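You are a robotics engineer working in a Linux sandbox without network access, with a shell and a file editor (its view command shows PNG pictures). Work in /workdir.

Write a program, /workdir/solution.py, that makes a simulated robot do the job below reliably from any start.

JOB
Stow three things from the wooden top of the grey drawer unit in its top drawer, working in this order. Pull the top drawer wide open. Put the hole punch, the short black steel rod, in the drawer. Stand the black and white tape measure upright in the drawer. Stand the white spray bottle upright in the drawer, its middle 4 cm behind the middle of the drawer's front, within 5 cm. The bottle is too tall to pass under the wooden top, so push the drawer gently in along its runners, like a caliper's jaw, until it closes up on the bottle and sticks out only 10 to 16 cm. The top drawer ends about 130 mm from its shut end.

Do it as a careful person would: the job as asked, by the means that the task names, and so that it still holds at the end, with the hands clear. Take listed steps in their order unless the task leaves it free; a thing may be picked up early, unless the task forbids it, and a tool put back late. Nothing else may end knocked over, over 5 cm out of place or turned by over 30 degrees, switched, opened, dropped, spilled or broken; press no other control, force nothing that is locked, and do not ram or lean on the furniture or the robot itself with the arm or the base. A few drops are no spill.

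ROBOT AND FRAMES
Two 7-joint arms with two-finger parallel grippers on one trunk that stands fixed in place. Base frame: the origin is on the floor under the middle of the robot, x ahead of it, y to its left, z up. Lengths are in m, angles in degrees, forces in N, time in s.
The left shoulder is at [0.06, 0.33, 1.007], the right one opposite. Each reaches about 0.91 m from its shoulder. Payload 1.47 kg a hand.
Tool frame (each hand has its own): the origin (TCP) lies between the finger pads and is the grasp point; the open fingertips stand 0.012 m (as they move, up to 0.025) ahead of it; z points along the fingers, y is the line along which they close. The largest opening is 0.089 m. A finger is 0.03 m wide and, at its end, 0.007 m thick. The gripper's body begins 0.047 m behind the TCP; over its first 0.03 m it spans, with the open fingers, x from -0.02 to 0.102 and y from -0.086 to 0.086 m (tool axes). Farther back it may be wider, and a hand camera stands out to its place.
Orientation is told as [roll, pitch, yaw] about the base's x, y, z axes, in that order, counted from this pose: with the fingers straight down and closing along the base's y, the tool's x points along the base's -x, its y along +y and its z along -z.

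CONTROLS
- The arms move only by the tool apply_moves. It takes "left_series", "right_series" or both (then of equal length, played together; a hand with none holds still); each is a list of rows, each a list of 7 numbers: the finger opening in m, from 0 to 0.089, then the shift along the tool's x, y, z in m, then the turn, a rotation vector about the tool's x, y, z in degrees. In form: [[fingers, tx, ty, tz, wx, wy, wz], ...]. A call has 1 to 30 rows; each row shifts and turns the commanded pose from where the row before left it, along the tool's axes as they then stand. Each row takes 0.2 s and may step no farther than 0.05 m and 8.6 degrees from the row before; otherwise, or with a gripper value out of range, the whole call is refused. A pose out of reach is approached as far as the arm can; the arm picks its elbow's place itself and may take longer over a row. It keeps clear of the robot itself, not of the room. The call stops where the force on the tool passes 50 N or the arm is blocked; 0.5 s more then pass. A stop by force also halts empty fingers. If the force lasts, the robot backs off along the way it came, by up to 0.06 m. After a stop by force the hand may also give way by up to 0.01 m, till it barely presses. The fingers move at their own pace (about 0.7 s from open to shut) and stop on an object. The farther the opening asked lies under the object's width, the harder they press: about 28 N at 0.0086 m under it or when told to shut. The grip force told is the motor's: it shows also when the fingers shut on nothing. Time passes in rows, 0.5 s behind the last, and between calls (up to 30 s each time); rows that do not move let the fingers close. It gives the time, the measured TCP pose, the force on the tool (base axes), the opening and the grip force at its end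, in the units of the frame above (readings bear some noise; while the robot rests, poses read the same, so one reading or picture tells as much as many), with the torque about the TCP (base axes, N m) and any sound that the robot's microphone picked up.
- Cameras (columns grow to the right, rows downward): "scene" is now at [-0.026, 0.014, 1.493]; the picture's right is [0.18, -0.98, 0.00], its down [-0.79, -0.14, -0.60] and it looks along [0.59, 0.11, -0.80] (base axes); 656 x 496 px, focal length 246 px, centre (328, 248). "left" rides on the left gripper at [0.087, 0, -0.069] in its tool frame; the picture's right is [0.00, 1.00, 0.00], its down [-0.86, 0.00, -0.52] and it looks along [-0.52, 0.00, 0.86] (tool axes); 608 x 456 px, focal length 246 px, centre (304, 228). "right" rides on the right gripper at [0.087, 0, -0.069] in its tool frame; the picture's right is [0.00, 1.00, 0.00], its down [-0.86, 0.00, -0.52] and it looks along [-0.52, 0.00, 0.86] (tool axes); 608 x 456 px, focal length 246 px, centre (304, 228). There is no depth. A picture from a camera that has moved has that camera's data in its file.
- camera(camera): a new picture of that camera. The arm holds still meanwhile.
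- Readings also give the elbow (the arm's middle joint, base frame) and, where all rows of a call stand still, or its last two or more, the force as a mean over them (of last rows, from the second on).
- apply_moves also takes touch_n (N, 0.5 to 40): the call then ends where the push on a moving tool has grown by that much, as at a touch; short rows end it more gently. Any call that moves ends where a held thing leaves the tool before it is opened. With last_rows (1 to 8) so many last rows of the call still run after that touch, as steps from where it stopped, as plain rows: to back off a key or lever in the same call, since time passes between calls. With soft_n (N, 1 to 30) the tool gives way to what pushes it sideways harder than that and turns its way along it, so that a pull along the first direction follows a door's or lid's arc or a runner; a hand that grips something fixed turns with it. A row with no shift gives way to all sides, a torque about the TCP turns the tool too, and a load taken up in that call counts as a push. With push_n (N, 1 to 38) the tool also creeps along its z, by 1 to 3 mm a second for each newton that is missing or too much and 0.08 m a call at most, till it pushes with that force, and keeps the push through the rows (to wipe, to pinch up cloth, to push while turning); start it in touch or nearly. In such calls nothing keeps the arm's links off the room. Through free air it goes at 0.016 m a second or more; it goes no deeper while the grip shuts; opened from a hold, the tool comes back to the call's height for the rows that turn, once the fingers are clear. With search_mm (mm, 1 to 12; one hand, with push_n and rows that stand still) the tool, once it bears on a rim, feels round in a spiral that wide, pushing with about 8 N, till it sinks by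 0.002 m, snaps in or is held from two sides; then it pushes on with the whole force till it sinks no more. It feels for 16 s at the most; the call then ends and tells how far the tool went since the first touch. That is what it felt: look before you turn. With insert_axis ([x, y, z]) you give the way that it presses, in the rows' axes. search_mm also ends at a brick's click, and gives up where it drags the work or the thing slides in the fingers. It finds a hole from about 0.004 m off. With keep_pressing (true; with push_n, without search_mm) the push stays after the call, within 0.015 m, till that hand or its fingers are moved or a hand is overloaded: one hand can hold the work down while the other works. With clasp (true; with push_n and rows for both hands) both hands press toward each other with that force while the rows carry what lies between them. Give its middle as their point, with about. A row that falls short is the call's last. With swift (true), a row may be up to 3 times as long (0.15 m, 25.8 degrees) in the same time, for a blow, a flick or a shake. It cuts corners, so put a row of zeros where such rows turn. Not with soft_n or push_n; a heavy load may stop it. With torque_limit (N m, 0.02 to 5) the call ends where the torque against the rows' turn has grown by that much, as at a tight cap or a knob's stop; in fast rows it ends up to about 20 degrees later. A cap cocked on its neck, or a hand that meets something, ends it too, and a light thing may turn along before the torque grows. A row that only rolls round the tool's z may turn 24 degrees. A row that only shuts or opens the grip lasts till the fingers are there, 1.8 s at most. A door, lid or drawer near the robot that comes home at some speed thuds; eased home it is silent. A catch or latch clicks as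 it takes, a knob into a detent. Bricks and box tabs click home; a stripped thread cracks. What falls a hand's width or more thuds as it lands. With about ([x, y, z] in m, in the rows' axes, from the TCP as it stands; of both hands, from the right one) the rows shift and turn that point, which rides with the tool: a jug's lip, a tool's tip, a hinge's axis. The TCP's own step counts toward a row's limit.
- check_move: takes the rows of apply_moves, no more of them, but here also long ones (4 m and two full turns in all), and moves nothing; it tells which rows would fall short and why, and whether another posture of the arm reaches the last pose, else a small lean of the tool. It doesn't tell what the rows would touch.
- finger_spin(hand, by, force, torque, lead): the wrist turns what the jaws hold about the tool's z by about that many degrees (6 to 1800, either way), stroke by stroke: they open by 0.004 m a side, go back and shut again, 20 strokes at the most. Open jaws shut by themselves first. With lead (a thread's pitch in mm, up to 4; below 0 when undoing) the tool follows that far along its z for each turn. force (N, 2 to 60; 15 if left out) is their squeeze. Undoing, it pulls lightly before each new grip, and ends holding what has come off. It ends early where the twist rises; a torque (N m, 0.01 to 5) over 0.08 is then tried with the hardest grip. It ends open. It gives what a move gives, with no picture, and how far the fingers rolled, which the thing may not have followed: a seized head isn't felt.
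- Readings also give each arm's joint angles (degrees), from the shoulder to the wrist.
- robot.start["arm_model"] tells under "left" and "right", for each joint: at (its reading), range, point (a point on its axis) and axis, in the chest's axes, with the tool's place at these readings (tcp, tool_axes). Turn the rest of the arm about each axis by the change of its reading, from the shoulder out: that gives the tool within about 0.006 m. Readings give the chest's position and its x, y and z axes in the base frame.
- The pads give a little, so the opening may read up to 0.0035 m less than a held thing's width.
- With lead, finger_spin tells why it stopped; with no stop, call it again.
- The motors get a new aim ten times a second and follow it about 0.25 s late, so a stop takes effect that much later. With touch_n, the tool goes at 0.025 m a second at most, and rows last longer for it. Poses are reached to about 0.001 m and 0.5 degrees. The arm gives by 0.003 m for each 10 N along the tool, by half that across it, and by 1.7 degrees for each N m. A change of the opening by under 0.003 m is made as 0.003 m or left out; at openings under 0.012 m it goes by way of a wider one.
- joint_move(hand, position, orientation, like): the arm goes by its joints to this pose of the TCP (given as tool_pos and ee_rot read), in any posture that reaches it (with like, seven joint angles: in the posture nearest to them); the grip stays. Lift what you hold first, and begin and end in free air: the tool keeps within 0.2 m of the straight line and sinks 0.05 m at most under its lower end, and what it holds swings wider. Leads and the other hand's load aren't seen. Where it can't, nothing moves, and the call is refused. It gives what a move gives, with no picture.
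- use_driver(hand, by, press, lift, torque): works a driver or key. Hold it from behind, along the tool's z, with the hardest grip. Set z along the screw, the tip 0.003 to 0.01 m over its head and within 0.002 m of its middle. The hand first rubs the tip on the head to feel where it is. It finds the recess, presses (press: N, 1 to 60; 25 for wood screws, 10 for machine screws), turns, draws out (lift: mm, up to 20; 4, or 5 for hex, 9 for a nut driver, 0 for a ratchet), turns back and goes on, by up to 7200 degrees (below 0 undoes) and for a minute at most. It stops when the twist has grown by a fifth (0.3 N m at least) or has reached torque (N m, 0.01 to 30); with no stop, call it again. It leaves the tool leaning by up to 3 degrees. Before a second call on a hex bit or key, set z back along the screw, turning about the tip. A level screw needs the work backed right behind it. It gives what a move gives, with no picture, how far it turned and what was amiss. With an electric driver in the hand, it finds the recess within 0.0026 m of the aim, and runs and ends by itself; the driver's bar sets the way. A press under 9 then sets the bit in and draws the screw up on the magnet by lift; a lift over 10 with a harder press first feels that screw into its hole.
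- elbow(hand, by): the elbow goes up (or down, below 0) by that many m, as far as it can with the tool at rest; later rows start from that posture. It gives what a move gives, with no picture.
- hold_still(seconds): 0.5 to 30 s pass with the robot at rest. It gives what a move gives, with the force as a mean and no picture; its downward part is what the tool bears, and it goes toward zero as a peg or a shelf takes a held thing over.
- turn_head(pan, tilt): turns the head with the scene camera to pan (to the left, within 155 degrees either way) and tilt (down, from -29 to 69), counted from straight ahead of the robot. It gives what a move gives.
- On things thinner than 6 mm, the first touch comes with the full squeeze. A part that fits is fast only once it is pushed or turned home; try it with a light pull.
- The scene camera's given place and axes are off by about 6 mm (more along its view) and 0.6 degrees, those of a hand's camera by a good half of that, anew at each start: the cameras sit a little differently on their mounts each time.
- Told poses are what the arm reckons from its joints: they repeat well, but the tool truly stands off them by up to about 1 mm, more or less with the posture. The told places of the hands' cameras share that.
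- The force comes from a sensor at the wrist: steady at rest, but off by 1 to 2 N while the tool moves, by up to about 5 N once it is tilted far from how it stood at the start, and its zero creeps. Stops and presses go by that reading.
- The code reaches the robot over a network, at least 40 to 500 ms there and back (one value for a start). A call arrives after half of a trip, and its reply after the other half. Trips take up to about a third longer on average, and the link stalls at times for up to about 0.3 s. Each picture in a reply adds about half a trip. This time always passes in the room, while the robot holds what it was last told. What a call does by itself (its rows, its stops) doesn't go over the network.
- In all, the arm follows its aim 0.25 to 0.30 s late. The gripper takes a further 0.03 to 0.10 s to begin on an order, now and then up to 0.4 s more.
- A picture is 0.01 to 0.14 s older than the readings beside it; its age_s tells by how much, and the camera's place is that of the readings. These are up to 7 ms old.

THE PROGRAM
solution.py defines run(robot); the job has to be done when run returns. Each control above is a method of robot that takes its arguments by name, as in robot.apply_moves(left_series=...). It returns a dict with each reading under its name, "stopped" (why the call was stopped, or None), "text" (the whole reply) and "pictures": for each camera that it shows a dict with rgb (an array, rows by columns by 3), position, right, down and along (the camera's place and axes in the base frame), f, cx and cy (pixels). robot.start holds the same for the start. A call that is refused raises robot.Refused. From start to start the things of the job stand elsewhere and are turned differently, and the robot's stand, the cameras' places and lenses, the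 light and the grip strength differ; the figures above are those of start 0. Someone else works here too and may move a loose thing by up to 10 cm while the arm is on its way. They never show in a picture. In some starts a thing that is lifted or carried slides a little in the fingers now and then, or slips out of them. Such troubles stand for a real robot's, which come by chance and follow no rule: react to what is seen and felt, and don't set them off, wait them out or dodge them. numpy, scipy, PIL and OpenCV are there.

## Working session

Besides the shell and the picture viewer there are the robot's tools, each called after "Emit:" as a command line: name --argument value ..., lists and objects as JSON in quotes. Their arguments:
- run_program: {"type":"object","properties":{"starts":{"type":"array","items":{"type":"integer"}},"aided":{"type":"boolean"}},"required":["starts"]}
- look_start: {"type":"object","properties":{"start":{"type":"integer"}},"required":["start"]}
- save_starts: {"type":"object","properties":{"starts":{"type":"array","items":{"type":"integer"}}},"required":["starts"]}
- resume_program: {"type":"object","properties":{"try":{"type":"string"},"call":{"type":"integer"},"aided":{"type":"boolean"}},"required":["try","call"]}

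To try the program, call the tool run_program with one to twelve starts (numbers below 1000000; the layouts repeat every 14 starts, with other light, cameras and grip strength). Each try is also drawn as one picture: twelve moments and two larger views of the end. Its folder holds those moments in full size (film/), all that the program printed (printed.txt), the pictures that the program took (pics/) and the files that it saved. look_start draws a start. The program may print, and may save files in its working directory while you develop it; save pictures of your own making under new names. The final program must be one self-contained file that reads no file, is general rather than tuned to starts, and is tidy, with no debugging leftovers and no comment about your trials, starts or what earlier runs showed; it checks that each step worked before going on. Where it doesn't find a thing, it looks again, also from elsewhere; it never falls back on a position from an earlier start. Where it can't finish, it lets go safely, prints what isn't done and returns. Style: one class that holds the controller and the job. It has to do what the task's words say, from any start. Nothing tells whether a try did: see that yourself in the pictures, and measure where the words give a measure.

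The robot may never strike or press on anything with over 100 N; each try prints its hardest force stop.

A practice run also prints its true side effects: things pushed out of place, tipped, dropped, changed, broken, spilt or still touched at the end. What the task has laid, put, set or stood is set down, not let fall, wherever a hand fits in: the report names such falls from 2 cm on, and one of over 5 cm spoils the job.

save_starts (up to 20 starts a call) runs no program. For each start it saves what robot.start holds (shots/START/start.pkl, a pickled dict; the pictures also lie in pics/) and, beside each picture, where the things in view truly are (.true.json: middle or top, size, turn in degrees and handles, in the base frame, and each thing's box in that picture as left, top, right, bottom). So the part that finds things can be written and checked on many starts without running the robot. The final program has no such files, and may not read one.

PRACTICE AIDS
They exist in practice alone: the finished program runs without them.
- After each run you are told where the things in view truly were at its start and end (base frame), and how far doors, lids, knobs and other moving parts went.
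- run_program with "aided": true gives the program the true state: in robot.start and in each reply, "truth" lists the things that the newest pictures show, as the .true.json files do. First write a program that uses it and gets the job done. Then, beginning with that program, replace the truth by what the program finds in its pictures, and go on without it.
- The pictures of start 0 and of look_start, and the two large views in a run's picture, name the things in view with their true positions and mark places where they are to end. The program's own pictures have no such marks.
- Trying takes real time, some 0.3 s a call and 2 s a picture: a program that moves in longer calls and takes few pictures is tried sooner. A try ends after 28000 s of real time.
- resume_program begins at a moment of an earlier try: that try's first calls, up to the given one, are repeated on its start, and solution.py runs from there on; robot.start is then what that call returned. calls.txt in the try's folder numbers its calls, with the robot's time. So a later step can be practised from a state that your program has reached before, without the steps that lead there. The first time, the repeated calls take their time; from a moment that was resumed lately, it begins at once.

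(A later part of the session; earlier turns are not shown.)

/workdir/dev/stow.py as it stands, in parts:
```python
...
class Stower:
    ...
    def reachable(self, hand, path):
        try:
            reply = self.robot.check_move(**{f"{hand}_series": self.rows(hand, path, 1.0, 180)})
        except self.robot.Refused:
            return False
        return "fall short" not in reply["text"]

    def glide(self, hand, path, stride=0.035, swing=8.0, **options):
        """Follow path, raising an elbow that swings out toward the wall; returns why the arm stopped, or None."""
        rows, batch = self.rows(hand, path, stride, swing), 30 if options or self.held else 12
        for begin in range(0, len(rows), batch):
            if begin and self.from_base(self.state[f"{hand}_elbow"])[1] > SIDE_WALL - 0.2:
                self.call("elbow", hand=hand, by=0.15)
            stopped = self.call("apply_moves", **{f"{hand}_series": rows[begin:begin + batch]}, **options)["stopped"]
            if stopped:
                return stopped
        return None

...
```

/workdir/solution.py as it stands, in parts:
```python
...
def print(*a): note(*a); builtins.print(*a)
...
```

View /workdir/runs/029_start2/film.png

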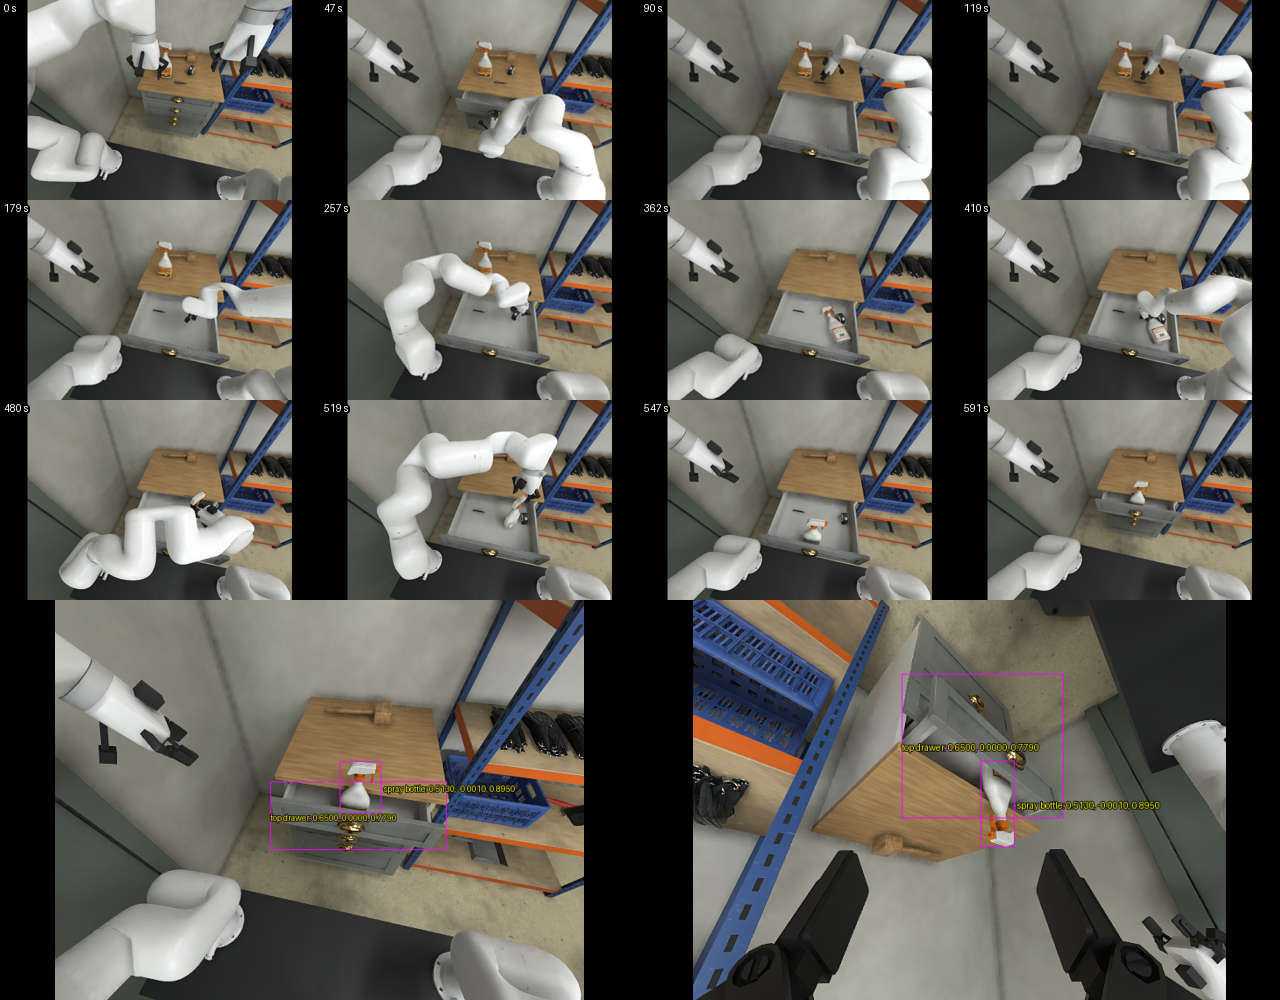

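```bash
cd /workdir/dev; cp stow.py ../solution.py; python -m pyflakes ../solution.py 2>&1 | head; grep -nE "truth|open\(|pickle|start ?[0-9]|trial|debug" ../solution.py; md5sum ../solution.py
```

```text
python3.13: No module named pyflakes
113:            trial = move(state, sign * size)
114:            value = score(trial)
116:                best, state = value, trial
6511f6f59c42d4fe1f9e333b32e1603f  ../solution.py
```

Emit:
run_program --starts '[200,201,202,203,204,205,206,207,208,209,210,211]'

```text
start 200: the program ran to its end; ended at 335 s after 197 calls; force stops 0; side effects: none; picture: runs/030_start200/film.png
truly, at the start (base frame, m): top drawer middle [0.775, 0.0, 0.779], slid to 0.0 (shut 0.0, open 0.475); hole punch middle [0.648, -0.003, 0.901], turned 180.0 degrees; tape measure middle [0.838, 0.003, 0.928], turned -134.0 degrees; spray bottle middle [0.66, 0.21, 1.03], turned 38.0 degrees; spray bottle trigger middle [0.631, 0.187, 1.12], turned to -0.0 degrees (shut 0.0, open 20.0)
truly, at the end (base frame, m): top drawer middle [0.651, 0.0, 0.779], slid to 0.1239 (shut 0.0, open 0.475); spray bottle middle [0.513, 0.002, 0.895], turned -90.0 degrees
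truly, parts that move: top drawer slides from 0 (shut) to 475 (open) mm: 0 at the start, 0 to 394.6 on the way, 123.9 at the end; spray bottle trigger turns from 0 (shut) to 20 (open) degrees: -0 at the start, -0 to -0 on the way, -0 at the end; second drawer slides from 0 (shut) to 475 (open) mm: 0 at the start, 0 to 0 on the way, 0 at the end; third drawer slides from 0 (shut) to 475 (open) mm: 0 at the start, 0 to 0 on the way, 0 at the end
Trouble: the right hand did not arrive: stopped in row 6 (right hand): the held thing left the tool.
The job is done.

start 201: the program ran to its end; ended at 293 s after 170 calls; force stops 0; side effects: none; picture: runs/030_start201/film.png
truly, at the start (base frame, m): top drawer middle [0.725, -0.05, 0.779], slid to 0.0 (shut 0.0, open 0.475); hole punch middle [0.598, -0.053, 0.901], turned 180.0 degrees; tape measure middle [0.739, -0.131, 0.928], turned 1.0 degrees; spray bottle middle [0.634, 0.177, 1.03], turned 66.0 degrees; spray bottle trigger middle [0.619, 0.144, 1.12], turned to -0.0 degrees (shut 0.0, open 20.0)
truly, at the end (base frame, m): top drawer middle [0.599, -0.05, 0.779], slid to 0.1264 (shut 0.0, open 0.475); spray bottle middle [0.463, -0.054, 0.895], turned -90.0 degrees
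truly, parts that move: top drawer slides from 0 (shut) to 475 (open) mm: 0 at the start, 0 to 344.6 on the way, 126.4 at the end; spray bottle trigger turns from 0 (shut) to 20 (open) degrees: -0 at the start, -0 to -0 on the way, -0 at the end; second drawer slides from 0 (shut) to 475 (open) mm: 0 at the start, 0 to 0 on the way, 0 at the end; third drawer slides from 0 (shut) to 475 (open) mm: 0 at the start, 0 to 0 on the way, 0 at the end
The job is done.

start 202: the program ran to its end; ended at 1024 s after 487 calls; force stops 0; side effects: spray tipped; spray on the floor; spray was dropped, not set down; picture: runs/030_start202/film.png
truly, at the start (base frame, m): top drawer middle [0.775, -0.05, 0.779], slid to 0.0 (shut 0.0, open 0.475); hole punch middle [0.648, -0.053, 0.901], turned 180.0 degrees; tape measure middle [0.77, -0.068, 0.928], turned 19.0 degrees; spray bottle middle [0.677, 0.182, 1.03], turned 158.0 degrees; spray bottle trigger middle [0.711, 0.168, 1.12], turned to -0.0 degrees (shut 0.0, open 20.0)
truly, at the end (base frame, m): top drawer middle [0.378, -0.05, 0.779], slid to 0.3976 (shut 0.0, open 0.475); hole punch middle [0.54, -0.153, 0.767], turned -46.0 degrees; top drawer inside top [0.443, -0.05, 0.76], turned -90.0 degrees; tape measure middle [0.305, 0.062, 0.794], turned 6.0 degrees; spray bottle middle [1.041, 0.518, 0.027], turned -162.0 degrees
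truly, parts that move: top drawer slides from 0 (shut) to 475 (open) mm: 0 at the start, 0 to 397.7 on the way, 397.6 at the end; spray bottle trigger turns from 0 (shut) to 20 (open) degrees: -0 at the start, -0 to -0 on the way, -0 at the end; second drawer slides from 0 (shut) to 475 (open) mm: 0 at the start, 0 to 0 on the way, 0 at the end; third drawer slides from 0 (shut) to 475 (open) mm: 0 at the start, 0 to 0 on the way, 0 at the end
Trouble: the right hand did not arrive: stopped in row 17 (right hand): the held thing left the tool.
Trouble: the left hand did not arrive: stopped in row 9 (left hand): the held thing left the tool.
Trouble: the spray bottle is nowhere to be seen.
Trouble: the spray bottle is nowhere to be seen.
Trouble: the spray bottle is nowhere to be seen.
Trouble: the spray bottle is nowhere to be seen.
Trouble: the spray bottle is nowhere to be seen.
Trouble: the spray bottle is nowhere to be seen.
Trouble: the spray bottle is nowhere to be seen.
Trouble: the spray bottle is nowhere to be seen.
Not done: stow the spray bottle; push the drawer up to the bottle.

start 203: the program ran to its end; ended at 271 s after 168 calls; force stops 0; side effects: none; picture: runs/030_start203/film.png
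truly, at the start (base frame, m): top drawer middle [0.775, -0.05, 0.779], slid to 0.0 (shut 0.0, open 0.475); hole punch middle [0.648, -0.053, 0.901], turned 180.0 degrees; tape measure middle [0.728, 0.034, 0.928], turned -18.0 degrees; spray bottle middle [0.698, 0.209, 1.03], turned 126.0 degrees; spray bottle trigger middle [0.72, 0.179, 1.12], turned to -0.0 degrees (shut 0.0, open 20.0)
truly, at the end (base frame, m): top drawer middle [0.651, -0.05, 0.779], slid to 0.1243 (shut 0.0, open 0.475); spray bottle middle [0.513, -0.051, 0.895], turned 90.0 degrees; spray bottle trigger middle [0.512, -0.088, 0.986], turned to -0.0 degrees (shut 0.0, open 20.0)
truly, parts that move: top drawer slides from 0 (shut) to 475 (open) mm: 0 at the start, 0 to 395.1 on the way, 124.3 at the end; spray bottle trigger turns from 0 (shut) to 20 (open) degrees: -0 at the start, -0 to -0 on the way, -0 at the end; second drawer slides from 0 (shut) to 475 (open) mm: 0 at the start, 0 to 0 on the way, 0 at the end; third drawer slides from 0 (shut) to 475 (open) mm: 0 at the start, 0 to 0 on the way, 0 at the end
The job is done.

start 204: the program ran to its end; ended at 427 s after 252 calls; force stops 0; side effects: none; picture: runs/030_start204/film.png
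truly, at the start (base frame, m): top drawer middle [0.775, -0.1, 0.779], slid to 0.0 (shut 0.0, open 0.475); hole punch middle [0.648, -0.103, 0.901], turned 180.0 degrees; tape measure middle [0.68, -0.246, 0.928], turned 107.0 degrees; spray bottle middle [0.737, -0.039, 1.03], turned 97.0 degrees; spray bottle trigger middle [0.741, -0.075, 1.12], turned to -0.0 degrees (shut 0.0, open 20.0)
truly, at the end (base frame, m): top drawer middle [0.648, -0.1, 0.779], slid to 0.1266 (shut 0.0, open 0.475); spray bottle middle [0.513, -0.113, 0.895], turned -90.0 degrees; spray bottle trigger middle [0.512, -0.076, 0.986], turned to -0.0 degrees (shut 0.0, open 20.0)
truly, parts that move: top drawer slides from 0 (shut) to 475 (open) mm: 0 at the start, 0 to 395.3 on the way, 126.6 at the end; spray bottle trigger turns from 0 (shut) to 20 (open) degrees: -0 at the start, -0 to -0 on the way, -0 at the end; second drawer slides from 0 (shut) to 475 (open) mm: 0 at the start, 0 to 0 on the way, 0 at the end; third drawer slides from 0 (shut) to 475 (open) mm: 0 at the start, 0 to 0 on the way, 0 at the end
Trouble: the right hand did not arrive: stopped in row 18 (right hand): the held thing left the tool.
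The job is done.

start 205: the program ran to its end; ended at 322 s after 178 calls; force stops 0; side effects: none; picture: runs/030_start205/film.png
truly, at the start (base frame, m): top drawer middle [0.775, 0.0, 0.779], slid to 0.0 (shut 0.0, open 0.475); hole punch middle [0.648, -0.003, 0.901], turned 180.0 degrees; tape measure middle [0.69, -0.151, 0.928], turned 123.0 degrees; spray bottle middle [0.742, 0.247, 1.03], turned 42.0 degrees; spray bottle trigger middle [0.715, 0.223, 1.12], turned to -0.0 degrees (shut 0.0, open 20.0)
truly, at the end (base frame, m): top drawer middle [0.648, 0.0, 0.779], slid to 0.1269 (shut 0.0, open 0.475); spray bottle middle [0.513, -0.005, 0.895], turned -90.0 degrees
truly, parts that move: top drawer slides from 0 (shut) to 475 (open) mm: 0 at the start, 0 to 394.4 on the way, 126.9 at the end; spray bottle trigger turns from 0 (shut) to 20 (open) degrees: -0 at the start, -0 to -0 on the way, -0 at the end; second drawer slides from 0 (shut) to 475 (open) mm: 0 at the start, 0 to 0 on the way, 0 at the end; third drawer slides from 0 (shut) to 475 (open) mm: 0 at the start, 0 to 0 on the way, 0 at the end
The job is done.

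start 206: the program ran to its end; ended at 448 s after 284 calls; force stops 0; side effects: none; picture: runs/030_start206/film.png
truly, at the start (base frame, m): top drawer middle [0.775, -0.05, 0.779], slid to 0.0 (shut 0.0, open 0.475); hole punch middle [0.648, -0.053, 0.901], turned 180.0 degrees; tape measure middle [0.754, -0.073, 0.928], turned -89.0 degrees; spray bottle middle [0.709, 0.07, 1.03], turned -108.0 degrees
truly, at the end (base frame, m): top drawer middle [0.651, -0.05, 0.779], slid to 0.1236 (shut 0.0, open 0.475); spray bottle middle [0.513, -0.054, 0.895], turned -90.0 degrees
truly, parts that move: top drawer slides from 0 (shut) to 475 (open) mm: 0 at the start, 0 to 395.5 on the way, 123.6 at the end; spray bottle trigger turns from 0 (shut) to 20 (open) degrees: -0 at the start, -0 to -0 on the way, -0 at the end; second drawer slides from 0 (shut) to 475 (open) mm: 0 at the start, 0 to 0 on the way, 0 at the end; third drawer slides from 0 (shut) to 475 (open) mm: 0 at the start, 0 to 0 on the way, 0 at the end
Trouble: the spray bottle is not where it was seen before.
The job is done.

start 207: the program ran to its end; ended at 340 s after 214 calls; force stops 0; side effects: none; picture: runs/030_start207/film.png
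truly, at the start (base frame, m): top drawer middle [0.725, -0.05, 0.779], slid to 0.0 (shut 0.0, open 0.475); hole punch middle [0.598, -0.053, 0.901], turned 180.0 degrees; tape measure middle [0.803, 0.131, 0.928], turned 70.0 degrees; spray bottle middle [0.601, 0.061, 1.03], turned 12.0 degrees; spray bottle trigger middle [0.565, 0.053, 1.12], turned to -0.0 degrees (shut 0.0, open 20.0)
truly, at the end (base frame, m): top drawer middle [0.6, -0.05, 0.779], slid to 0.1247 (shut 0.0, open 0.475); spray bottle middle [0.463, -0.055, 0.895], turned 90.0 degrees; spray bottle trigger middle [0.462, -0.092, 0.986], turned to -0.0 degrees (shut 0.0, open 20.0)
truly, parts that move: top drawer slides from 0 (shut) to 475 (open) mm: 0 at the start, 0 to 346.4 on the way, 124.7 at the end; spray bottle trigger turns from 0 (shut) to 20 (open) degrees: -0 at the start, -0 to -0 on the way, -0 at the end; second drawer slides from 0 (shut) to 475 (open) mm: 0 at the start, 0 to 0 on the way, 0 at the end; third drawer slides from 0 (shut) to 475 (open) mm: 0 at the start, 0 to 0 on the way, 0 at the end
The job is done.

start 208: the program ran to its end; ended at 341 s after 234 calls; force stops 0; side effects: none; picture: runs/030_start208/film.png
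truly, at the start (base frame, m): top drawer middle [0.725, -0.05, 0.779], slid to 0.0 (shut 0.0, open 0.475); hole punch middle [0.598, -0.053, 0.901], turned 180.0 degrees; tape measure middle [0.518, -0.085, 0.928], turned 6.0 degrees; spray bottle middle [0.61, 0.097, 1.03], turned 89.0 degrees; spray bottle trigger middle [0.609, 0.061, 1.12], turned to -0.0 degrees (shut 0.0, open 20.0)
truly, at the end (base frame, m): top drawer middle [0.601, -0.05, 0.779], slid to 0.1236 (shut 0.0, open 0.475); tape measure middle [0.604, -0.179, 0.794], turned 0.0 degrees; spray bottle middle [0.463, -0.052, 0.895], turned 90.0 degrees; spray bottle trigger middle [0.462, -0.089, 0.986], turned to -0.0 degrees (shut 0.0, open 20.0)
truly, parts that move: top drawer slides from 0 (shut) to 475 (open) mm: 0 at the start, 0 to 345.5 on the way, 123.6 at the end; spray bottle trigger turns from 0 (shut) to 20 (open) degrees: -0 at the start, -0 to -0 on the way, -0 at the end; second drawer slides from 0 (shut) to 475 (open) mm: 0 at the start, 0 to 0 on the way, 0 at the end; third drawer slides from 0 (shut) to 475 (open) mm: 0 at the start, 0 to 0 on the way, 0 at the end
The job is done.

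start 209: the program ran to its end; ended at 314 s after 175 calls; force stops 0; side effects: none; picture: runs/030_start209/film.png
truly, at the start (base frame, m): top drawer middle [0.775, -0.05, 0.779], slid to 0.0 (shut 0.0, open 0.475); hole punch middle [0.648, -0.053, 0.901], turned 180.0 degrees; tape measure middle [0.727, -0.139, 0.928], turned -97.0 degrees; spray bottle middle [0.681, 0.1, 1.03], turned -146.0 degrees; spray bottle trigger middle [0.711, 0.121, 1.12], turned to -0.0 degrees (shut 0.0, open 20.0)
truly, at the end (base frame, m): top drawer middle [0.65, -0.05, 0.779], slid to 0.1249 (shut 0.0, open 0.475); spray bottle middle [0.512, -0.052, 0.895], turned -90.0 degrees
truly, parts that move: top drawer slides from 0 (shut) to 475 (open) mm: 0 at the start, 0 to 395.1 on the way, 124.9 at the end; spray bottle trigger turns from 0 (shut) to 20 (open) degrees: -0 at the start, -0 to -0 on the way, -0 at the end; second drawer slides from 0 (shut) to 475 (open) mm: 0 at the start, 0 to 0 on the way, 0 at the end; third drawer slides from 0 (shut) to 475 (open) mm: 0 at the start, 0 to 0 on the way, 0 at the end
The job is done.

start 210: the program ran to its end; ended at 324 s after 200 calls; force stops 0; side effects: none; picture: runs/030_start210/film.png
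truly, at the start (base frame, m): top drawer middle [0.775, -0.05, 0.779], slid to 0.0 (shut 0.0, open 0.475); hole punch middle [0.648, -0.053, 0.901], turned 180.0 degrees; tape measure middle [0.794, -0.032, 0.928], turned 16.0 degrees; spray bottle middle [0.674, 0.178, 1.03], turned 98.0 degrees; spray bottle trigger middle [0.68, 0.142, 1.12], turned to -0.0 degrees (shut 0.0, open 20.0)
truly, at the end (base frame, m): top drawer middle [0.65, -0.05, 0.779], slid to 0.1248 (shut 0.0, open 0.475); spray bottle middle [0.513, -0.048, 0.895], turned 90.0 degrees; spray bottle trigger middle [0.513, -0.085, 0.986], turned to -0.0 degrees (shut 0.0, open 20.0)
truly, parts that move: top drawer slides from 0 (shut) to 475 (open) mm: 0 at the start, 0 to 394.5 on the way, 124.8 at the end; spray bottle trigger turns from 0 (shut) to 20 (open) degrees: -0 at the start, -0 to -0 on the way, -0 at the end; second drawer slides from 0 (shut) to 475 (open) mm: 0 at the start, 0 to 0 on the way, 0 at the end; third drawer slides from 0 (shut) to 475 (open) mm: 0 at the start, 0 to 0 on the way, 0 at the end
Trouble: the right hand did not arrive: stopped in row 10 (right hand): the held thing left the tool.
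The job is done.

start 211: the program ran to its end; ended at 297 s after 170 calls; force stops 0; side effects: none; picture: runs/030_start211/film.png
truly, at the start (base frame, m): top drawer middle [0.725, -0.05, 0.779], slid to 0.0 (shut 0.0, open 0.475); hole punch middle [0.598, -0.053, 0.901], turned 180.0 degrees; tape measure middle [0.806, -0.082, 0.928], turned -74.0 degrees; spray bottle middle [0.656, 0.121, 1.03], turned -46.0 degrees; spray bottle trigger middle [0.631, 0.147, 1.12], turned to -0.0 degrees (shut 0.0, open 20.0)
truly, at the end (base frame, m): top drawer middle [0.601, -0.05, 0.779], slid to 0.1242 (shut 0.0, open 0.475); tape measure middle [0.601, -0.181, 0.794], turned -150.0 degrees; spray bottle middle [0.463, -0.052, 0.895], turned -90.0 degrees
truly, parts that move: top drawer slides from 0 (shut) to 475 (open) mm: 0 at the start, 0 to 344.7 on the way, 124.2 at the end; spray bottle trigger turns from 0 (shut) to 20 (open) degrees: -0 at the start, -0 to -0 on the way, -0 at the end; second drawer slides from 0 (shut) to 475 (open) mm: 0 at the start, 0 to 0 on the way, 0 at the end; third drawer slides from 0 (shut) to 475 (open) mm: 0 at the start, 0 to 0 on the way, 0 at the end
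The job is done.
```

View /workdir/runs/030_start202/film.png

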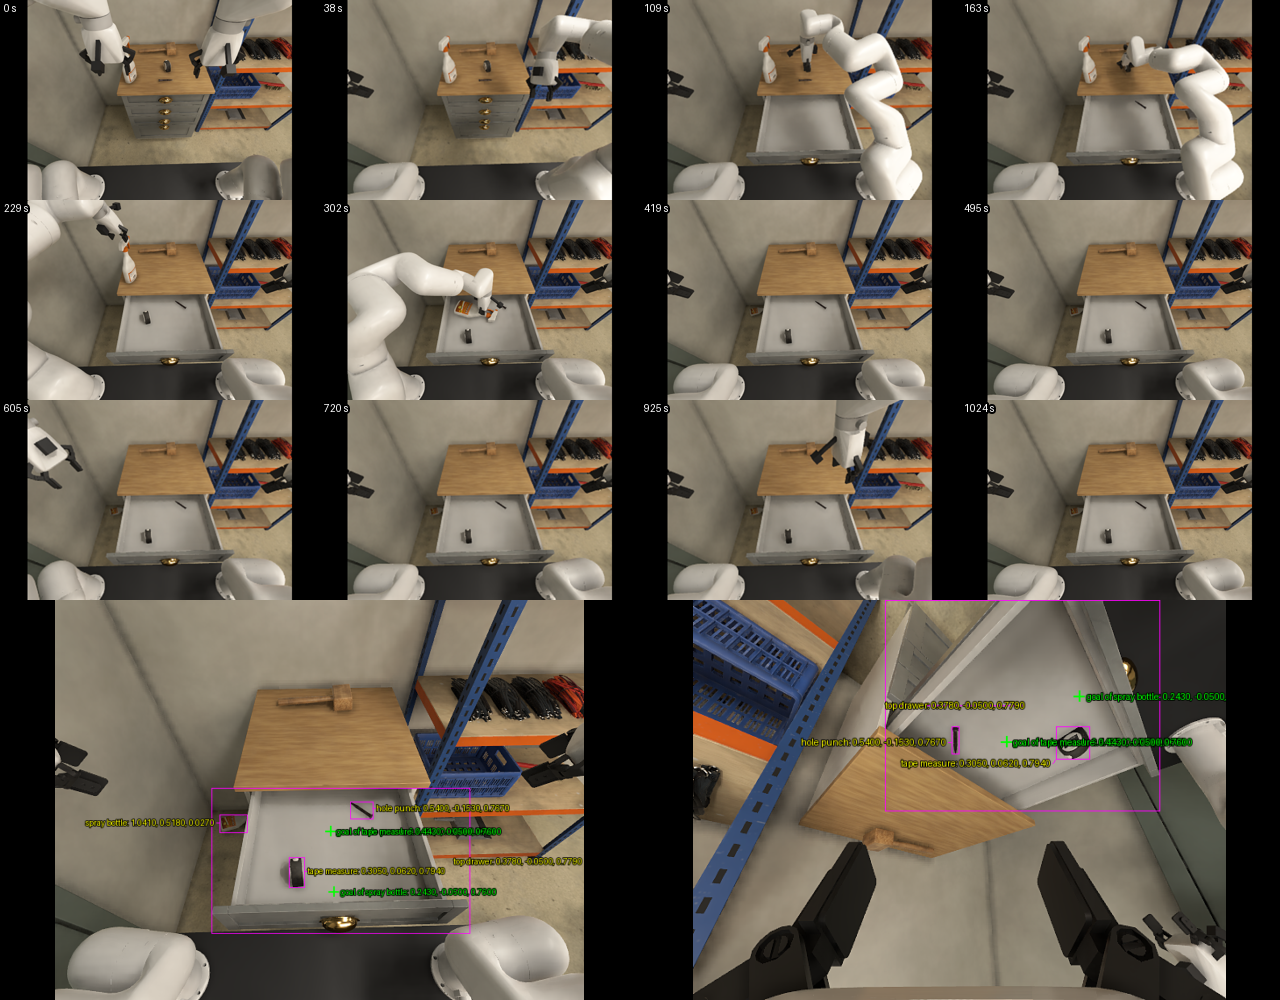

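```bash
cd /workdir/runs/030_start202; ls; ls pics | wc -l; cat printed.txt | head -20; awk '{printf "%s:%s:%s  ", $1,$2,$4} NR%6==0{print ""}' calls.txt | sed 's/apply_moves/mv/g;s/check_move/ck/g;s/camera/cam/g' | sed -n 15,48p; ls pics | grep png | tr '\n' ' '
```

```text
calls.txt
film
film.png
pics
printed.txt
solution.py
244
Trouble: the right hand did not arrive: stopped in row 17 (right hand): the held thing left the tool.
Trouble: the left hand did not arrive: stopped in row 9 (left hand): the held thing left the tool.
Trouble: the spray bottle is nowhere to be seen.
Trouble: the spray bottle is nowhere to be seen.
Trouble: the spray bottle is nowhere to be seen.
Trouble: the spray bottle is nowhere to be seen.
Trouble: the spray bottle is nowhere to be seen.
Trouble: the spray bottle is nowhere to be seen.
Trouble: the spray bottle is nowhere to be seen.
Trouble: the spray bottle is nowhere to be seen.
Not done: stow the spray bottle; push the drawer up to the bottle.
85:157.1:cam  86:158.7:mv  87:159.1:cam  88:160.4:mv  89:163.2:mv  90:163.5:cam  
91:165.5:mv  92:167.1:mv  93:167.5:ck  94:171.9:mv  95:174.0:mv  96:177.1:mv  
97:178.6:mv  98:181.1:mv  99:181.5:ck  100:184.8:mv  101:188.1:mv  102:189.4:mv  
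103:190.8:joint_move  104:191.1:cam  105:191.6:cam  106:192.0:cam  107:194.6:ck  108:197.8:mv  
109:201.0:mv  110:204.2:mv  111:204.5:cam  112:206.2:ck  113:209.5:mv  114:212.7:mv  
115:215.9:mv  116:216.9:ck  117:217.4:ck  118:220.6:mv  119:223.8:mv  120:225.2:mv  
121:225.5:cam  122:226.0:cam  123:226.5:cam  124:228.1:mv  125:228.4:cam  126:228.9:cam  
127:229.3:cam  128:230.7:mv  129:233.7:mv  130:234.0:cam  131:234.5:cam  132:235.0:cam  
133:236.9:mv  134:239.3:mv  135:239.6:cam  136:240.1:cam  137:240.5:cam  138:241.1:ck  
139:243.5:mv  140:245.7:mv  141:247.9:mv  142:248.3:ck  143:251.6:mv  144:254.8:mv  
145:256.2:mv  146:257.4:joint_move  147:257.7:cam  148:258.1:cam  149:258.5:cam  150:261.6:ck  
151:264.8:mv  152:268.1:mv  153:271.2:mv  154:272.6:mv  155:272.9:cam  156:274.6:ck  
157:277.9:mv  158:281.1:mv  159:284.4:mv  160:285.8:mv  161:287.9:ck  162:291.2:mv  
163:294.4:mv  164:297.6:mv  165:297.9:cam  166:298.4:cam  167:298.9:cam  168:300.7:mv  
169:300.9:cam  170:301.4:cam  171:301.8:cam  172:303.3:mv  173:306.1:mv  174:306.4:cam  
175:306.9:cam  176:307.4:cam  177:309.1:mv  178:316.0:mv  179:318.0:mv  180:318.2:cam  
181:318.8:cam  182:319.2:cam  183:320.8:mv  184:322.2:mv  185:323.6:mv  186:326.1:mv  
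187:326.5:ck  188:329.7:mv  189:332.9:mv  190:336.1:mv  191:338.2:mv  192:341.2:joint_move  
193:341.5:cam  194:341.9:cam  195:342.4:cam  196:345.0:ck  197:348.2:mv  198:351.5:mv  
199:354.7:mv  200:357.9:mv  201:359.9:mv  202:360.2:cam  203:362.4:ck  204:365.0:mv  
205:365.2:cam  206:367.9:ck  207:371.2:mv  208:374.4:mv  209:377.7:mv  210:380.3:mv  
211:380.7:ck  212:383.9:mv  213:387.1:mv  214:390.4:mv  215:393.6:mv  216:395.6:mv  
217:395.9:cam  218:398.6:ck  219:401.4:mv  220:401.7:cam  221:405.3:ck  222:408.6:mv  
223:411.8:mv  224:415.0:mv  225:417.6:mv  226:417.8:cam  227:418.2:cam  228:418.6:cam  
229:421.1:ck  230:424.3:mv  231:427.5:mv  232:430.7:mv  233:433.9:mv  234:436.0:mv  
235:436.3:cam  236:438.7:ck  237:441.4:mv  238:441.7:cam  239:444.2:ck  240:447.4:mv  
241:450.6:mv  242:453.9:mv  243:456.5:mv  244:456.8:ck  245:460.0:mv  246:463.3:mv  
247:466.5:mv  248:469.8:mv  249:471.8:mv  250:472.0:cam  251:475.0:ck  252:477.6:mv  
253:477.9:cam  254:481.7:ck  255:484.9:mv  256:488.1:mv  257:491.4:mv  258:494.1:mv  
259:494.3:cam  260:494.8:cam  261:495.2:cam  262:497.6:ck  263:500.8:mv  264:504.0:mv  
265:507.2:mv  266:510.4:mv  267:512.4:mv  268:512.7:cam  269:515.1:ck  270:517.9:mv  
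271:518.1:cam  272:520.7:ck  273:523.9:mv  274:527.2:mv  275:530.5:mv  276:533.1:mv  
277:533.4:ck  278:536.6:mv  279:539.9:mv  280:543.1:mv  281:546.3:mv  282:548.5:mv  
283:548.8:cam  284:551.6:ck  285:554.2:mv  286:554.4:cam  287:558.1:ck  288:561.3:mv  
000_left.png 000_right.png 000_scene.png 001_left.png 002_right.png 003_scene.png 020_left.png 021_right.png 022_scene.png 023_left.png 024_right.png 025_scene.png 063_left.png 064_right.png 065_scene.png 073_right.png 075_right.png 080_right.png 093_left.png 095_right.png 096_scene.png 097_left.png 098_right.png 099_scene.png 106_right.png 108_right.png 112_right.png 129_left.png 130_right.png 131_scene.png 137_left.png 148_left.png 149_right.png 150_scene.png 152_left.png 153_right.png 154_scene.png 157_left.png 158_right.png 159_scene.png 162_left.png 163_right.png 164_scene.png 175_left.png 176_right.png 177_scene.png 184_left.png 195_left.png 196_right.png 197_scene.png 199_left.png 200_right.png 201_scene.png 204_left.png 205_right.png 206_scene.png 210_left.png 211_right.png 212_scene.png 224_left.png 225_right.png 226_scene.png 233_left.png 237_left.png 250_right.png 253_right.png 260_left.png 261_right.png 262_scene.png 269_left.png 273_left.png 286_right.png 289_right.png 296_left.png 297_right.png 298_scene.png 305_left.png 308_left.png 321_right.png 325_right.png 332_left.png 333_right.png 334_scene.png 340_left.png 343_left.png 356_right.png 359_right.png 366_left.png 367_right.png 368_scene.png 375_left.png 378_left.png 390_right.png 393_right.png 400_left.png 401_right.png 402_scene.png 409_left.png 412_left.png 425_right.png 428_right.png 434_left.png 435_right.png 436_scene.png 442_left.png 445_left.png 459_right.png 462_right.png 469_left.png 470_right.png 471_scene.png 478_left.png 481_left.png 493_right.png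 496_right.png 502_left.png 503_right.png 504_scene.png 510_left.png 513_left.png 526_right.png 529_right.png 
```

```bash
cd /workdir/runs/030_start202/pics; python -c "
import cv2,numpy as np
names=['175_left','177_scene','184_left','195_left','197_scene','204_left','206_scene','210_left','211_right','212_scene','224_left','226_scene']
ims=[]
for n in names:
    im=cv2.resize(cv2.imread(n+'.png'),(500,376)); cv2.putText(im,n,(5,20),0,0.7,(0,255,255),2); ims.append(im)
cv2.imwrite('/workdir/dev/m202.png',np.vstack([np.hstack(ims[i:i+4]) for i in range(0,12,4)]))
"; cat 210_left.json | head -c 900
```

```text
{"position": [0.5012, 0.1789, 1.0553], "right": [-0.9159, 0.4013, 0.0006], "down": [0.2065, 0.4728, -0.8566], "along": [-0.3441, -0.7845, -0.5159], "f": 245.5, "cx": 304.0, "cy": 228.0, "age_s": 0.051}
```

View /workdir/dev/m202.png

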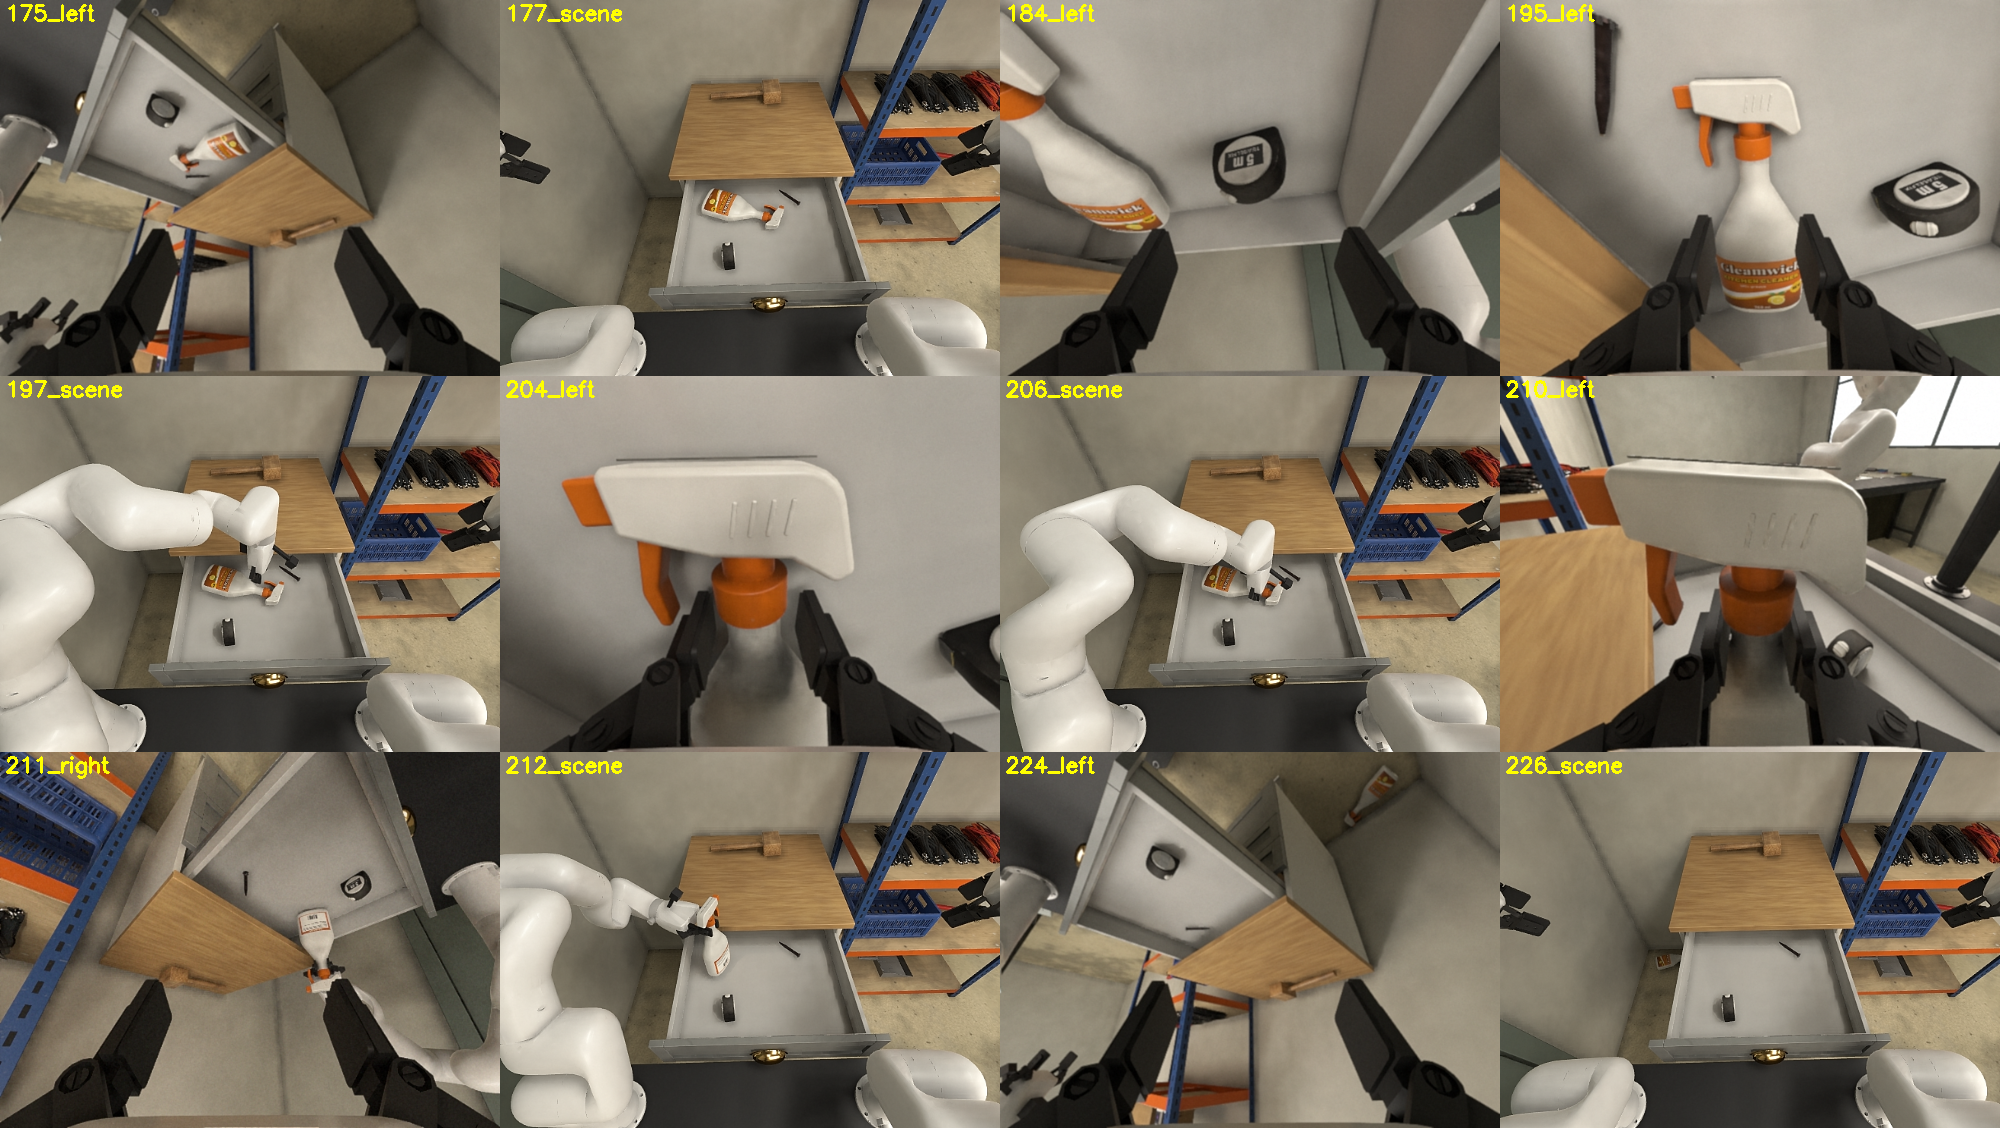

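```bash
cd /workdir/dev; cat > probe.py <<'E'
def run(robot):
    s=robot.start
    for k,v in s.items():
        if k.startswith('left') or k in('t','stopped'): print(k,v)
    for c in ('left','right','scene'):
        r=robot.camera(camera=c)
        print(c,[(t['name'],t['centre'],t['yaw'],t['tilt']) for t in r.get('truth',[]) if 'spray' in t['name']])
E
cp probe.py ../solution.py
```

```text
(no output)
```

Emit:
resume_program --try "030_start202" --call 184 --aided true

```text
start 202: the program crashed; ended at 323 s after 1 calls; force stops 0; side effects: spray is still touched; spray trigger is still touched; picture: runs/031_start202/film.png
truly, at the start (base frame, m): top drawer middle [0.775, -0.05, 0.779], slid to 0.0 (shut 0.0, open 0.475); hole punch middle [0.648, -0.053, 0.901], turned 180.0 degrees; tape measure middle [0.77, -0.068, 0.928], turned 19.0 degrees; spray bottle middle [0.677, 0.182, 1.03], turned 158.0 degrees; spray bottle trigger middle [0.711, 0.168, 1.12], turned to -0.0 degrees (shut 0.0, open 20.0)
truly, at the end (base frame, m): top drawer middle [0.378, -0.05, 0.779], slid to 0.3976 (shut 0.0, open 0.475); hole punch middle [0.54, -0.153, 0.767], turned -46.0 degrees; top drawer inside top [0.443, -0.05, 0.76], turned -90.0 degrees; tape measure middle [0.305, 0.062, 0.794], turned 6.0 degrees; spray bottle middle [0.486, 0.136, 0.895], turned 141.0 degrees; spray bottle trigger middle [0.515, 0.113, 0.986], turned to -0.0 degrees (shut 0.0, open 20.0)
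truly, parts that move: top drawer slides from 0 (shut) to 475 (open) mm: 0 at the start, 0 to 397.7 on the way, 397.6 at the end; spray bottle trigger turns from 0 (shut) to 20 (open) degrees: -0 at the start, -0 to -0 on the way, -0 at the end; second drawer slides from 0 (shut) to 475 (open) mm: 0 at the start, 0 to 0 on the way, 0 at the end; third drawer slides from 0 (shut) to 475 (open) mm: 0 at the start, 0 to 0 on the way, 0 at the end
stopped stopped in row 3 (left hand): the force on the tool changed by as much as was asked; the commanded pose now lies on the row's line, as far along as the tool got
t 322.2
left_tool_pos [0.4743, 0.1153, 0.9659]
left_ee_rot [-177.3, 87.2, -111.1]
left_force [-1.0, 0.3, 0.1]
left_wrist_torque [0.01, 0.03, 0.16]
left_gripper_width 0.0307
left_grip_force 0.0
left_joint angles [-1.6, 31.3, -2.6, 109.2, 70.5, 110.4, -143.8]
left_elbow [0.2571, 0.338, 1.23]
left joints allow a turn about the tool's z of [30.0, -320.0]
Traceback (most recent call last):
  File "solution.py", line 7, in run
    print(c,[(t['name'],t['centre'],t['yaw'],t['tilt']) for t in r.get('truth',[]) if 'spray' in t['name']])
                                    ~^^^^^^^
KeyError: 'yaw'
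```

Emit:
resume_program --try "030_start202" --call 185 --aided true

```text
start 202: the program crashed; ended at 325 s after 1 calls; force stops 0; side effects: none; picture: runs/032_start202/film.png
truly, at the start (base frame, m): top drawer middle [0.775, -0.05, 0.779], slid to 0.0 (shut 0.0, open 0.475); hole punch middle [0.648, -0.053, 0.901], turned 180.0 degrees; tape measure middle [0.77, -0.068, 0.928], turned 19.0 degrees; spray bottle middle [0.677, 0.182, 1.03], turned 158.0 degrees; spray bottle trigger middle [0.711, 0.168, 1.12], turned to -0.0 degrees (shut 0.0, open 20.0)
truly, at the end (base frame, m): top drawer middle [0.377, -0.05, 0.779], slid to 0.3977 (shut 0.0, open 0.475); hole punch middle [0.54, -0.153, 0.767], turned -46.0 degrees; top drawer inside top [0.443, -0.05, 0.76], turned -90.0 degrees; tape measure middle [0.305, 0.062, 0.794], turned 6.0 degrees; spray bottle middle [0.468, 0.092, 0.895], turned 156.0 degrees; spray bottle trigger middle [0.502, 0.078, 0.986], turned to -0.0 degrees (shut 0.0, open 20.0)
truly, parts that move: top drawer slides from 0 (shut) to 475 (open) mm: 0 at the start, 0 to 397.7 on the way, 397.7 at the end; spray bottle trigger turns from 0 (shut) to 20 (open) degrees: -0 at the start, -0 to -0 on the way, -0 at the end
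stopped None
t 324.1
left_tool_pos [0.4735, 0.1144, 0.9527]
left_ee_rot [178.3, 87.2, -115.4]
left_force [-0.9, 0.4, 0.1]
left_mean force [-0.88, 0.49, -0.65]
left_wrist_torque [0.0, 0.03, 0.14]
left_gripper_width 0.048
left_grip_force 0.0
left_joint angles [-1.6, 32.8, -2.5, 109.2, 70.2, 109.7, -145.0]
left_elbow [0.2628, 0.3379, 1.2249]
left joints allow a turn about the tool's z of [30.0, -320.0]
Traceback (most recent call last):
  File "solution.py", line 7, in run
    print(c,[(t['name'],t['centre'],t['yaw'],t['tilt']) for t in r.get('truth',[]) if 'spray' in t['name']])
                                    ~^^^^^^^
KeyError: 'yaw'
```

Emit:
resume_program --try "030_start202" --call 186 --aided true

```text
start 202: the program crashed; ended at 327 s after 1 calls; force stops 0; side effects: none; picture: runs/033_start202/film.png
truly, at the start (base frame, m): top drawer middle [0.775, -0.05, 0.779], slid to 0.0 (shut 0.0, open 0.475); hole punch middle [0.648, -0.053, 0.901], turned 180.0 degrees; tape measure middle [0.77, -0.068, 0.928], turned 19.0 degrees; spray bottle middle [0.677, 0.182, 1.03], turned 158.0 degrees; spray bottle trigger middle [0.711, 0.168, 1.12], turned to -0.0 degrees (shut 0.0, open 20.0)
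truly, at the end (base frame, m): top drawer middle [0.377, -0.05, 0.779], slid to 0.3977 (shut 0.0, open 0.475); hole punch middle [0.54, -0.153, 0.767], turned -46.0 degrees; top drawer inside top [0.443, -0.05, 0.76], turned -90.0 degrees; tape measure middle [0.305, 0.062, 0.794], turned 6.0 degrees; spray bottle middle [0.468, 0.091, 0.895], turned 156.0 degrees; spray bottle trigger middle [0.501, 0.076, 0.986], turned to -0.0 degrees (shut 0.0, open 20.0)
truly, parts that move: top drawer slides from 0 (shut) to 475 (open) mm: 0 at the start, 0 to 397.7 on the way, 397.7 at the end; spray bottle trigger turns from 0 (shut) to 20 (open) degrees: -0 at the start, -0 to -0 on the way, -0 at the end
stopped None
t 326.5
left_tool_pos [0.4986, 0.1696, 0.9899]
left_ee_rot [176.9, 87.2, -116.6]
left_force [-0.8, 0.3, 0.2]
left_wrist_torque [0.01, 0.03, 0.12]
left_gripper_width 0.048
left_grip_force 0.0
left_joint angles [-7.1, 33.2, -3.7, 101.8, 67.9, 116.6, -139.9]
left_elbow [0.2621, 0.359, 1.223]
left joints allow a turn about the tool's z of [30.0, -320.0]
Traceback (most recent call last):
  File "solution.py", line 7, in run
    print(c,[(t['name'],t['centre'],t['yaw'],t['tilt']) for t in r.get('truth',[]) if 'spray' in t['name']])
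                                    ~^^^^^^^
KeyError: 'yaw'
```

```bash
cd /workdir/dev; sed -i "s/t\['yaw'\],t\['tilt'\]/t.get('yaw'),t.get('tilt')/" probe.py; cp probe.py ../solution.py; cat ../runs/030_start202/calls.txt | sed -n 183,192p
```

```text
183 320.8 s apply_moves
184 322.2 s apply_moves
185 323.6 s apply_moves
186 326.1 s apply_moves
187 326.5 s check_move
188 329.7 s apply_moves
189 332.9 s apply_moves
190 336.1 s apply_moves
191 338.2 s apply_moves
192 341.2 s joint_move
```

Emit:
resume_program --try "030_start202" --call 188 --aided true

```text
start 202: the program ran to its end; ended at 331 s after 3 calls; force stops 0; side effects: none; picture: runs/034_start202/film.png
truly, at the start (base frame, m): top drawer middle [0.775, -0.05, 0.779], slid to 0.0 (shut 0.0, open 0.475); hole punch middle [0.648, -0.053, 0.901], turned 180.0 degrees; tape measure middle [0.77, -0.068, 0.928], turned 19.0 degrees; spray bottle middle [0.677, 0.182, 1.03], turned 158.0 degrees; spray bottle trigger middle [0.711, 0.168, 1.12], turned to -0.0 degrees (shut 0.0, open 20.0)
truly, at the end (base frame, m): top drawer middle [0.377, -0.05, 0.779], slid to 0.3977 (shut 0.0, open 0.475); hole punch middle [0.54, -0.153, 0.767], turned -46.0 degrees; top drawer inside top [0.443, -0.05, 0.76], turned -90.0 degrees; tape measure middle [0.305, 0.062, 0.794], turned 6.0 degrees; spray bottle middle [0.468, 0.091, 0.895], turned 156.0 degrees; spray bottle trigger middle [0.501, 0.076, 0.986], turned to -0.0 degrees (shut 0.0, open 20.0)
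truly, parts that move: top drawer slides from 0 (shut) to 475 (open) mm: 0 at the start, 0 to 397.7 on the way, 397.7 at the end; spray bottle trigger turns from 0 (shut) to 20 (open) degrees: -0 at the start, -0 to -0 on the way, -0 at the end
stopped None
t 330.1
left_tool_pos [0.3923, 0.3108, 1.1234]
left_ee_rot [1.5, 72.2, 109.3]
left_force [-0.4, 0.0, 0.1]
left_wrist_torque [-0.04, 0.0, 0.05]
left_gripper_width 0.0881
left_grip_force 0.0
left_joint angles [-24.4, -26.7, -13.1, 138.9, 60.9, 97.2, -116.1]
left_elbow [-0.0229, 0.305, 1.292]
left joints allow a turn about the tool's z of [60.0, -290.0]
left [('spray bottle', [0.468, 0.091, 0.895], 156.0, 0), ('spray bottle trigger', [0.501, 0.076, 0.986], None, None)]
right [('spray bottle', [0.468, 0.091, 0.895], 156.0, 0), ('spray bottle trigger', [0.501, 0.076, 0.986], None, None)]
scene [('spray bottle', [0.468, 0.091, 0.895], 156.0, 0), ('spray bottle trigger', [0.501, 0.076, 0.986], None, None)]
```

Emit:
resume_program --try "030_start202" --call 189 --aided true

```text
start 202: the program ran to its end; ended at 335 s after 3 calls; force stops 0; side effects: none; picture: runs/035_start202/film.png
truly, at the start (base frame, m): top drawer middle [0.775, -0.05, 0.779], slid to 0.0 (shut 0.0, open 0.475); hole punch middle [0.648, -0.053, 0.901], turned 180.0 degrees; tape measure middle [0.77, -0.068, 0.928], turned 19.0 degrees; spray bottle middle [0.677, 0.182, 1.03], turned 158.0 degrees; spray bottle trigger middle [0.711, 0.168, 1.12], turned to -0.0 degrees (shut 0.0, open 20.0)
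truly, at the end (base frame, m): top drawer middle [0.377, -0.05, 0.779], slid to 0.3977 (shut 0.0, open 0.475); hole punch middle [0.54, -0.153, 0.767], turned -46.0 degrees; top drawer inside top [0.443, -0.05, 0.76], turned -90.0 degrees; tape measure middle [0.305, 0.062, 0.794], turned 6.0 degrees; spray bottle middle [0.468, 0.091, 0.895], turned 156.0 degrees; spray bottle trigger middle [0.501, 0.076, 0.986], turned to -0.0 degrees (shut 0.0, open 20.0)
truly, parts that move: top drawer slides from 0 (shut) to 475 (open) mm: 0 at the start, 0 to 397.7 on the way, 397.7 at the end; spray bottle trigger turns from 0 (shut) to 20 (open) degrees: -0 at the start, -0 to -0 on the way, -0 at the end
stopped None
t 333.3
left_tool_pos [0.34, 0.3801, 1.1907]
left_ee_rot [0.0, 31.6, -169.2]
left_force [0.1, -0.1, 0.0]
left_wrist_torque [-0.02, 0.01, -0.02]
left_gripper_width 0.0883
left_grip_force 0.0
left_joint angles [-61.0, -66.0, 17.3, 132.4, 35.3, 85.6, -33.7]
left_elbow [-0.0459, 0.106, 1.172]
left joints allow a turn about the tool's z of [250.0, -250.0]
left [('spray bottle', [0.468, 0.091, 0.895], 156.0, 0), ('spray bottle trigger', [0.501, 0.076, 0.986], None, None)]
right [('spray bottle', [0.468, 0.091, 0.895], 156.0, 0), ('spray bottle trigger', [0.501, 0.076, 0.986], None, None)]
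scene [('spray bottle', [0.468, 0.091, 0.895], 156.0, 0), ('spray bottle trigger', [0.501, 0.076, 0.986], None, None)]
```

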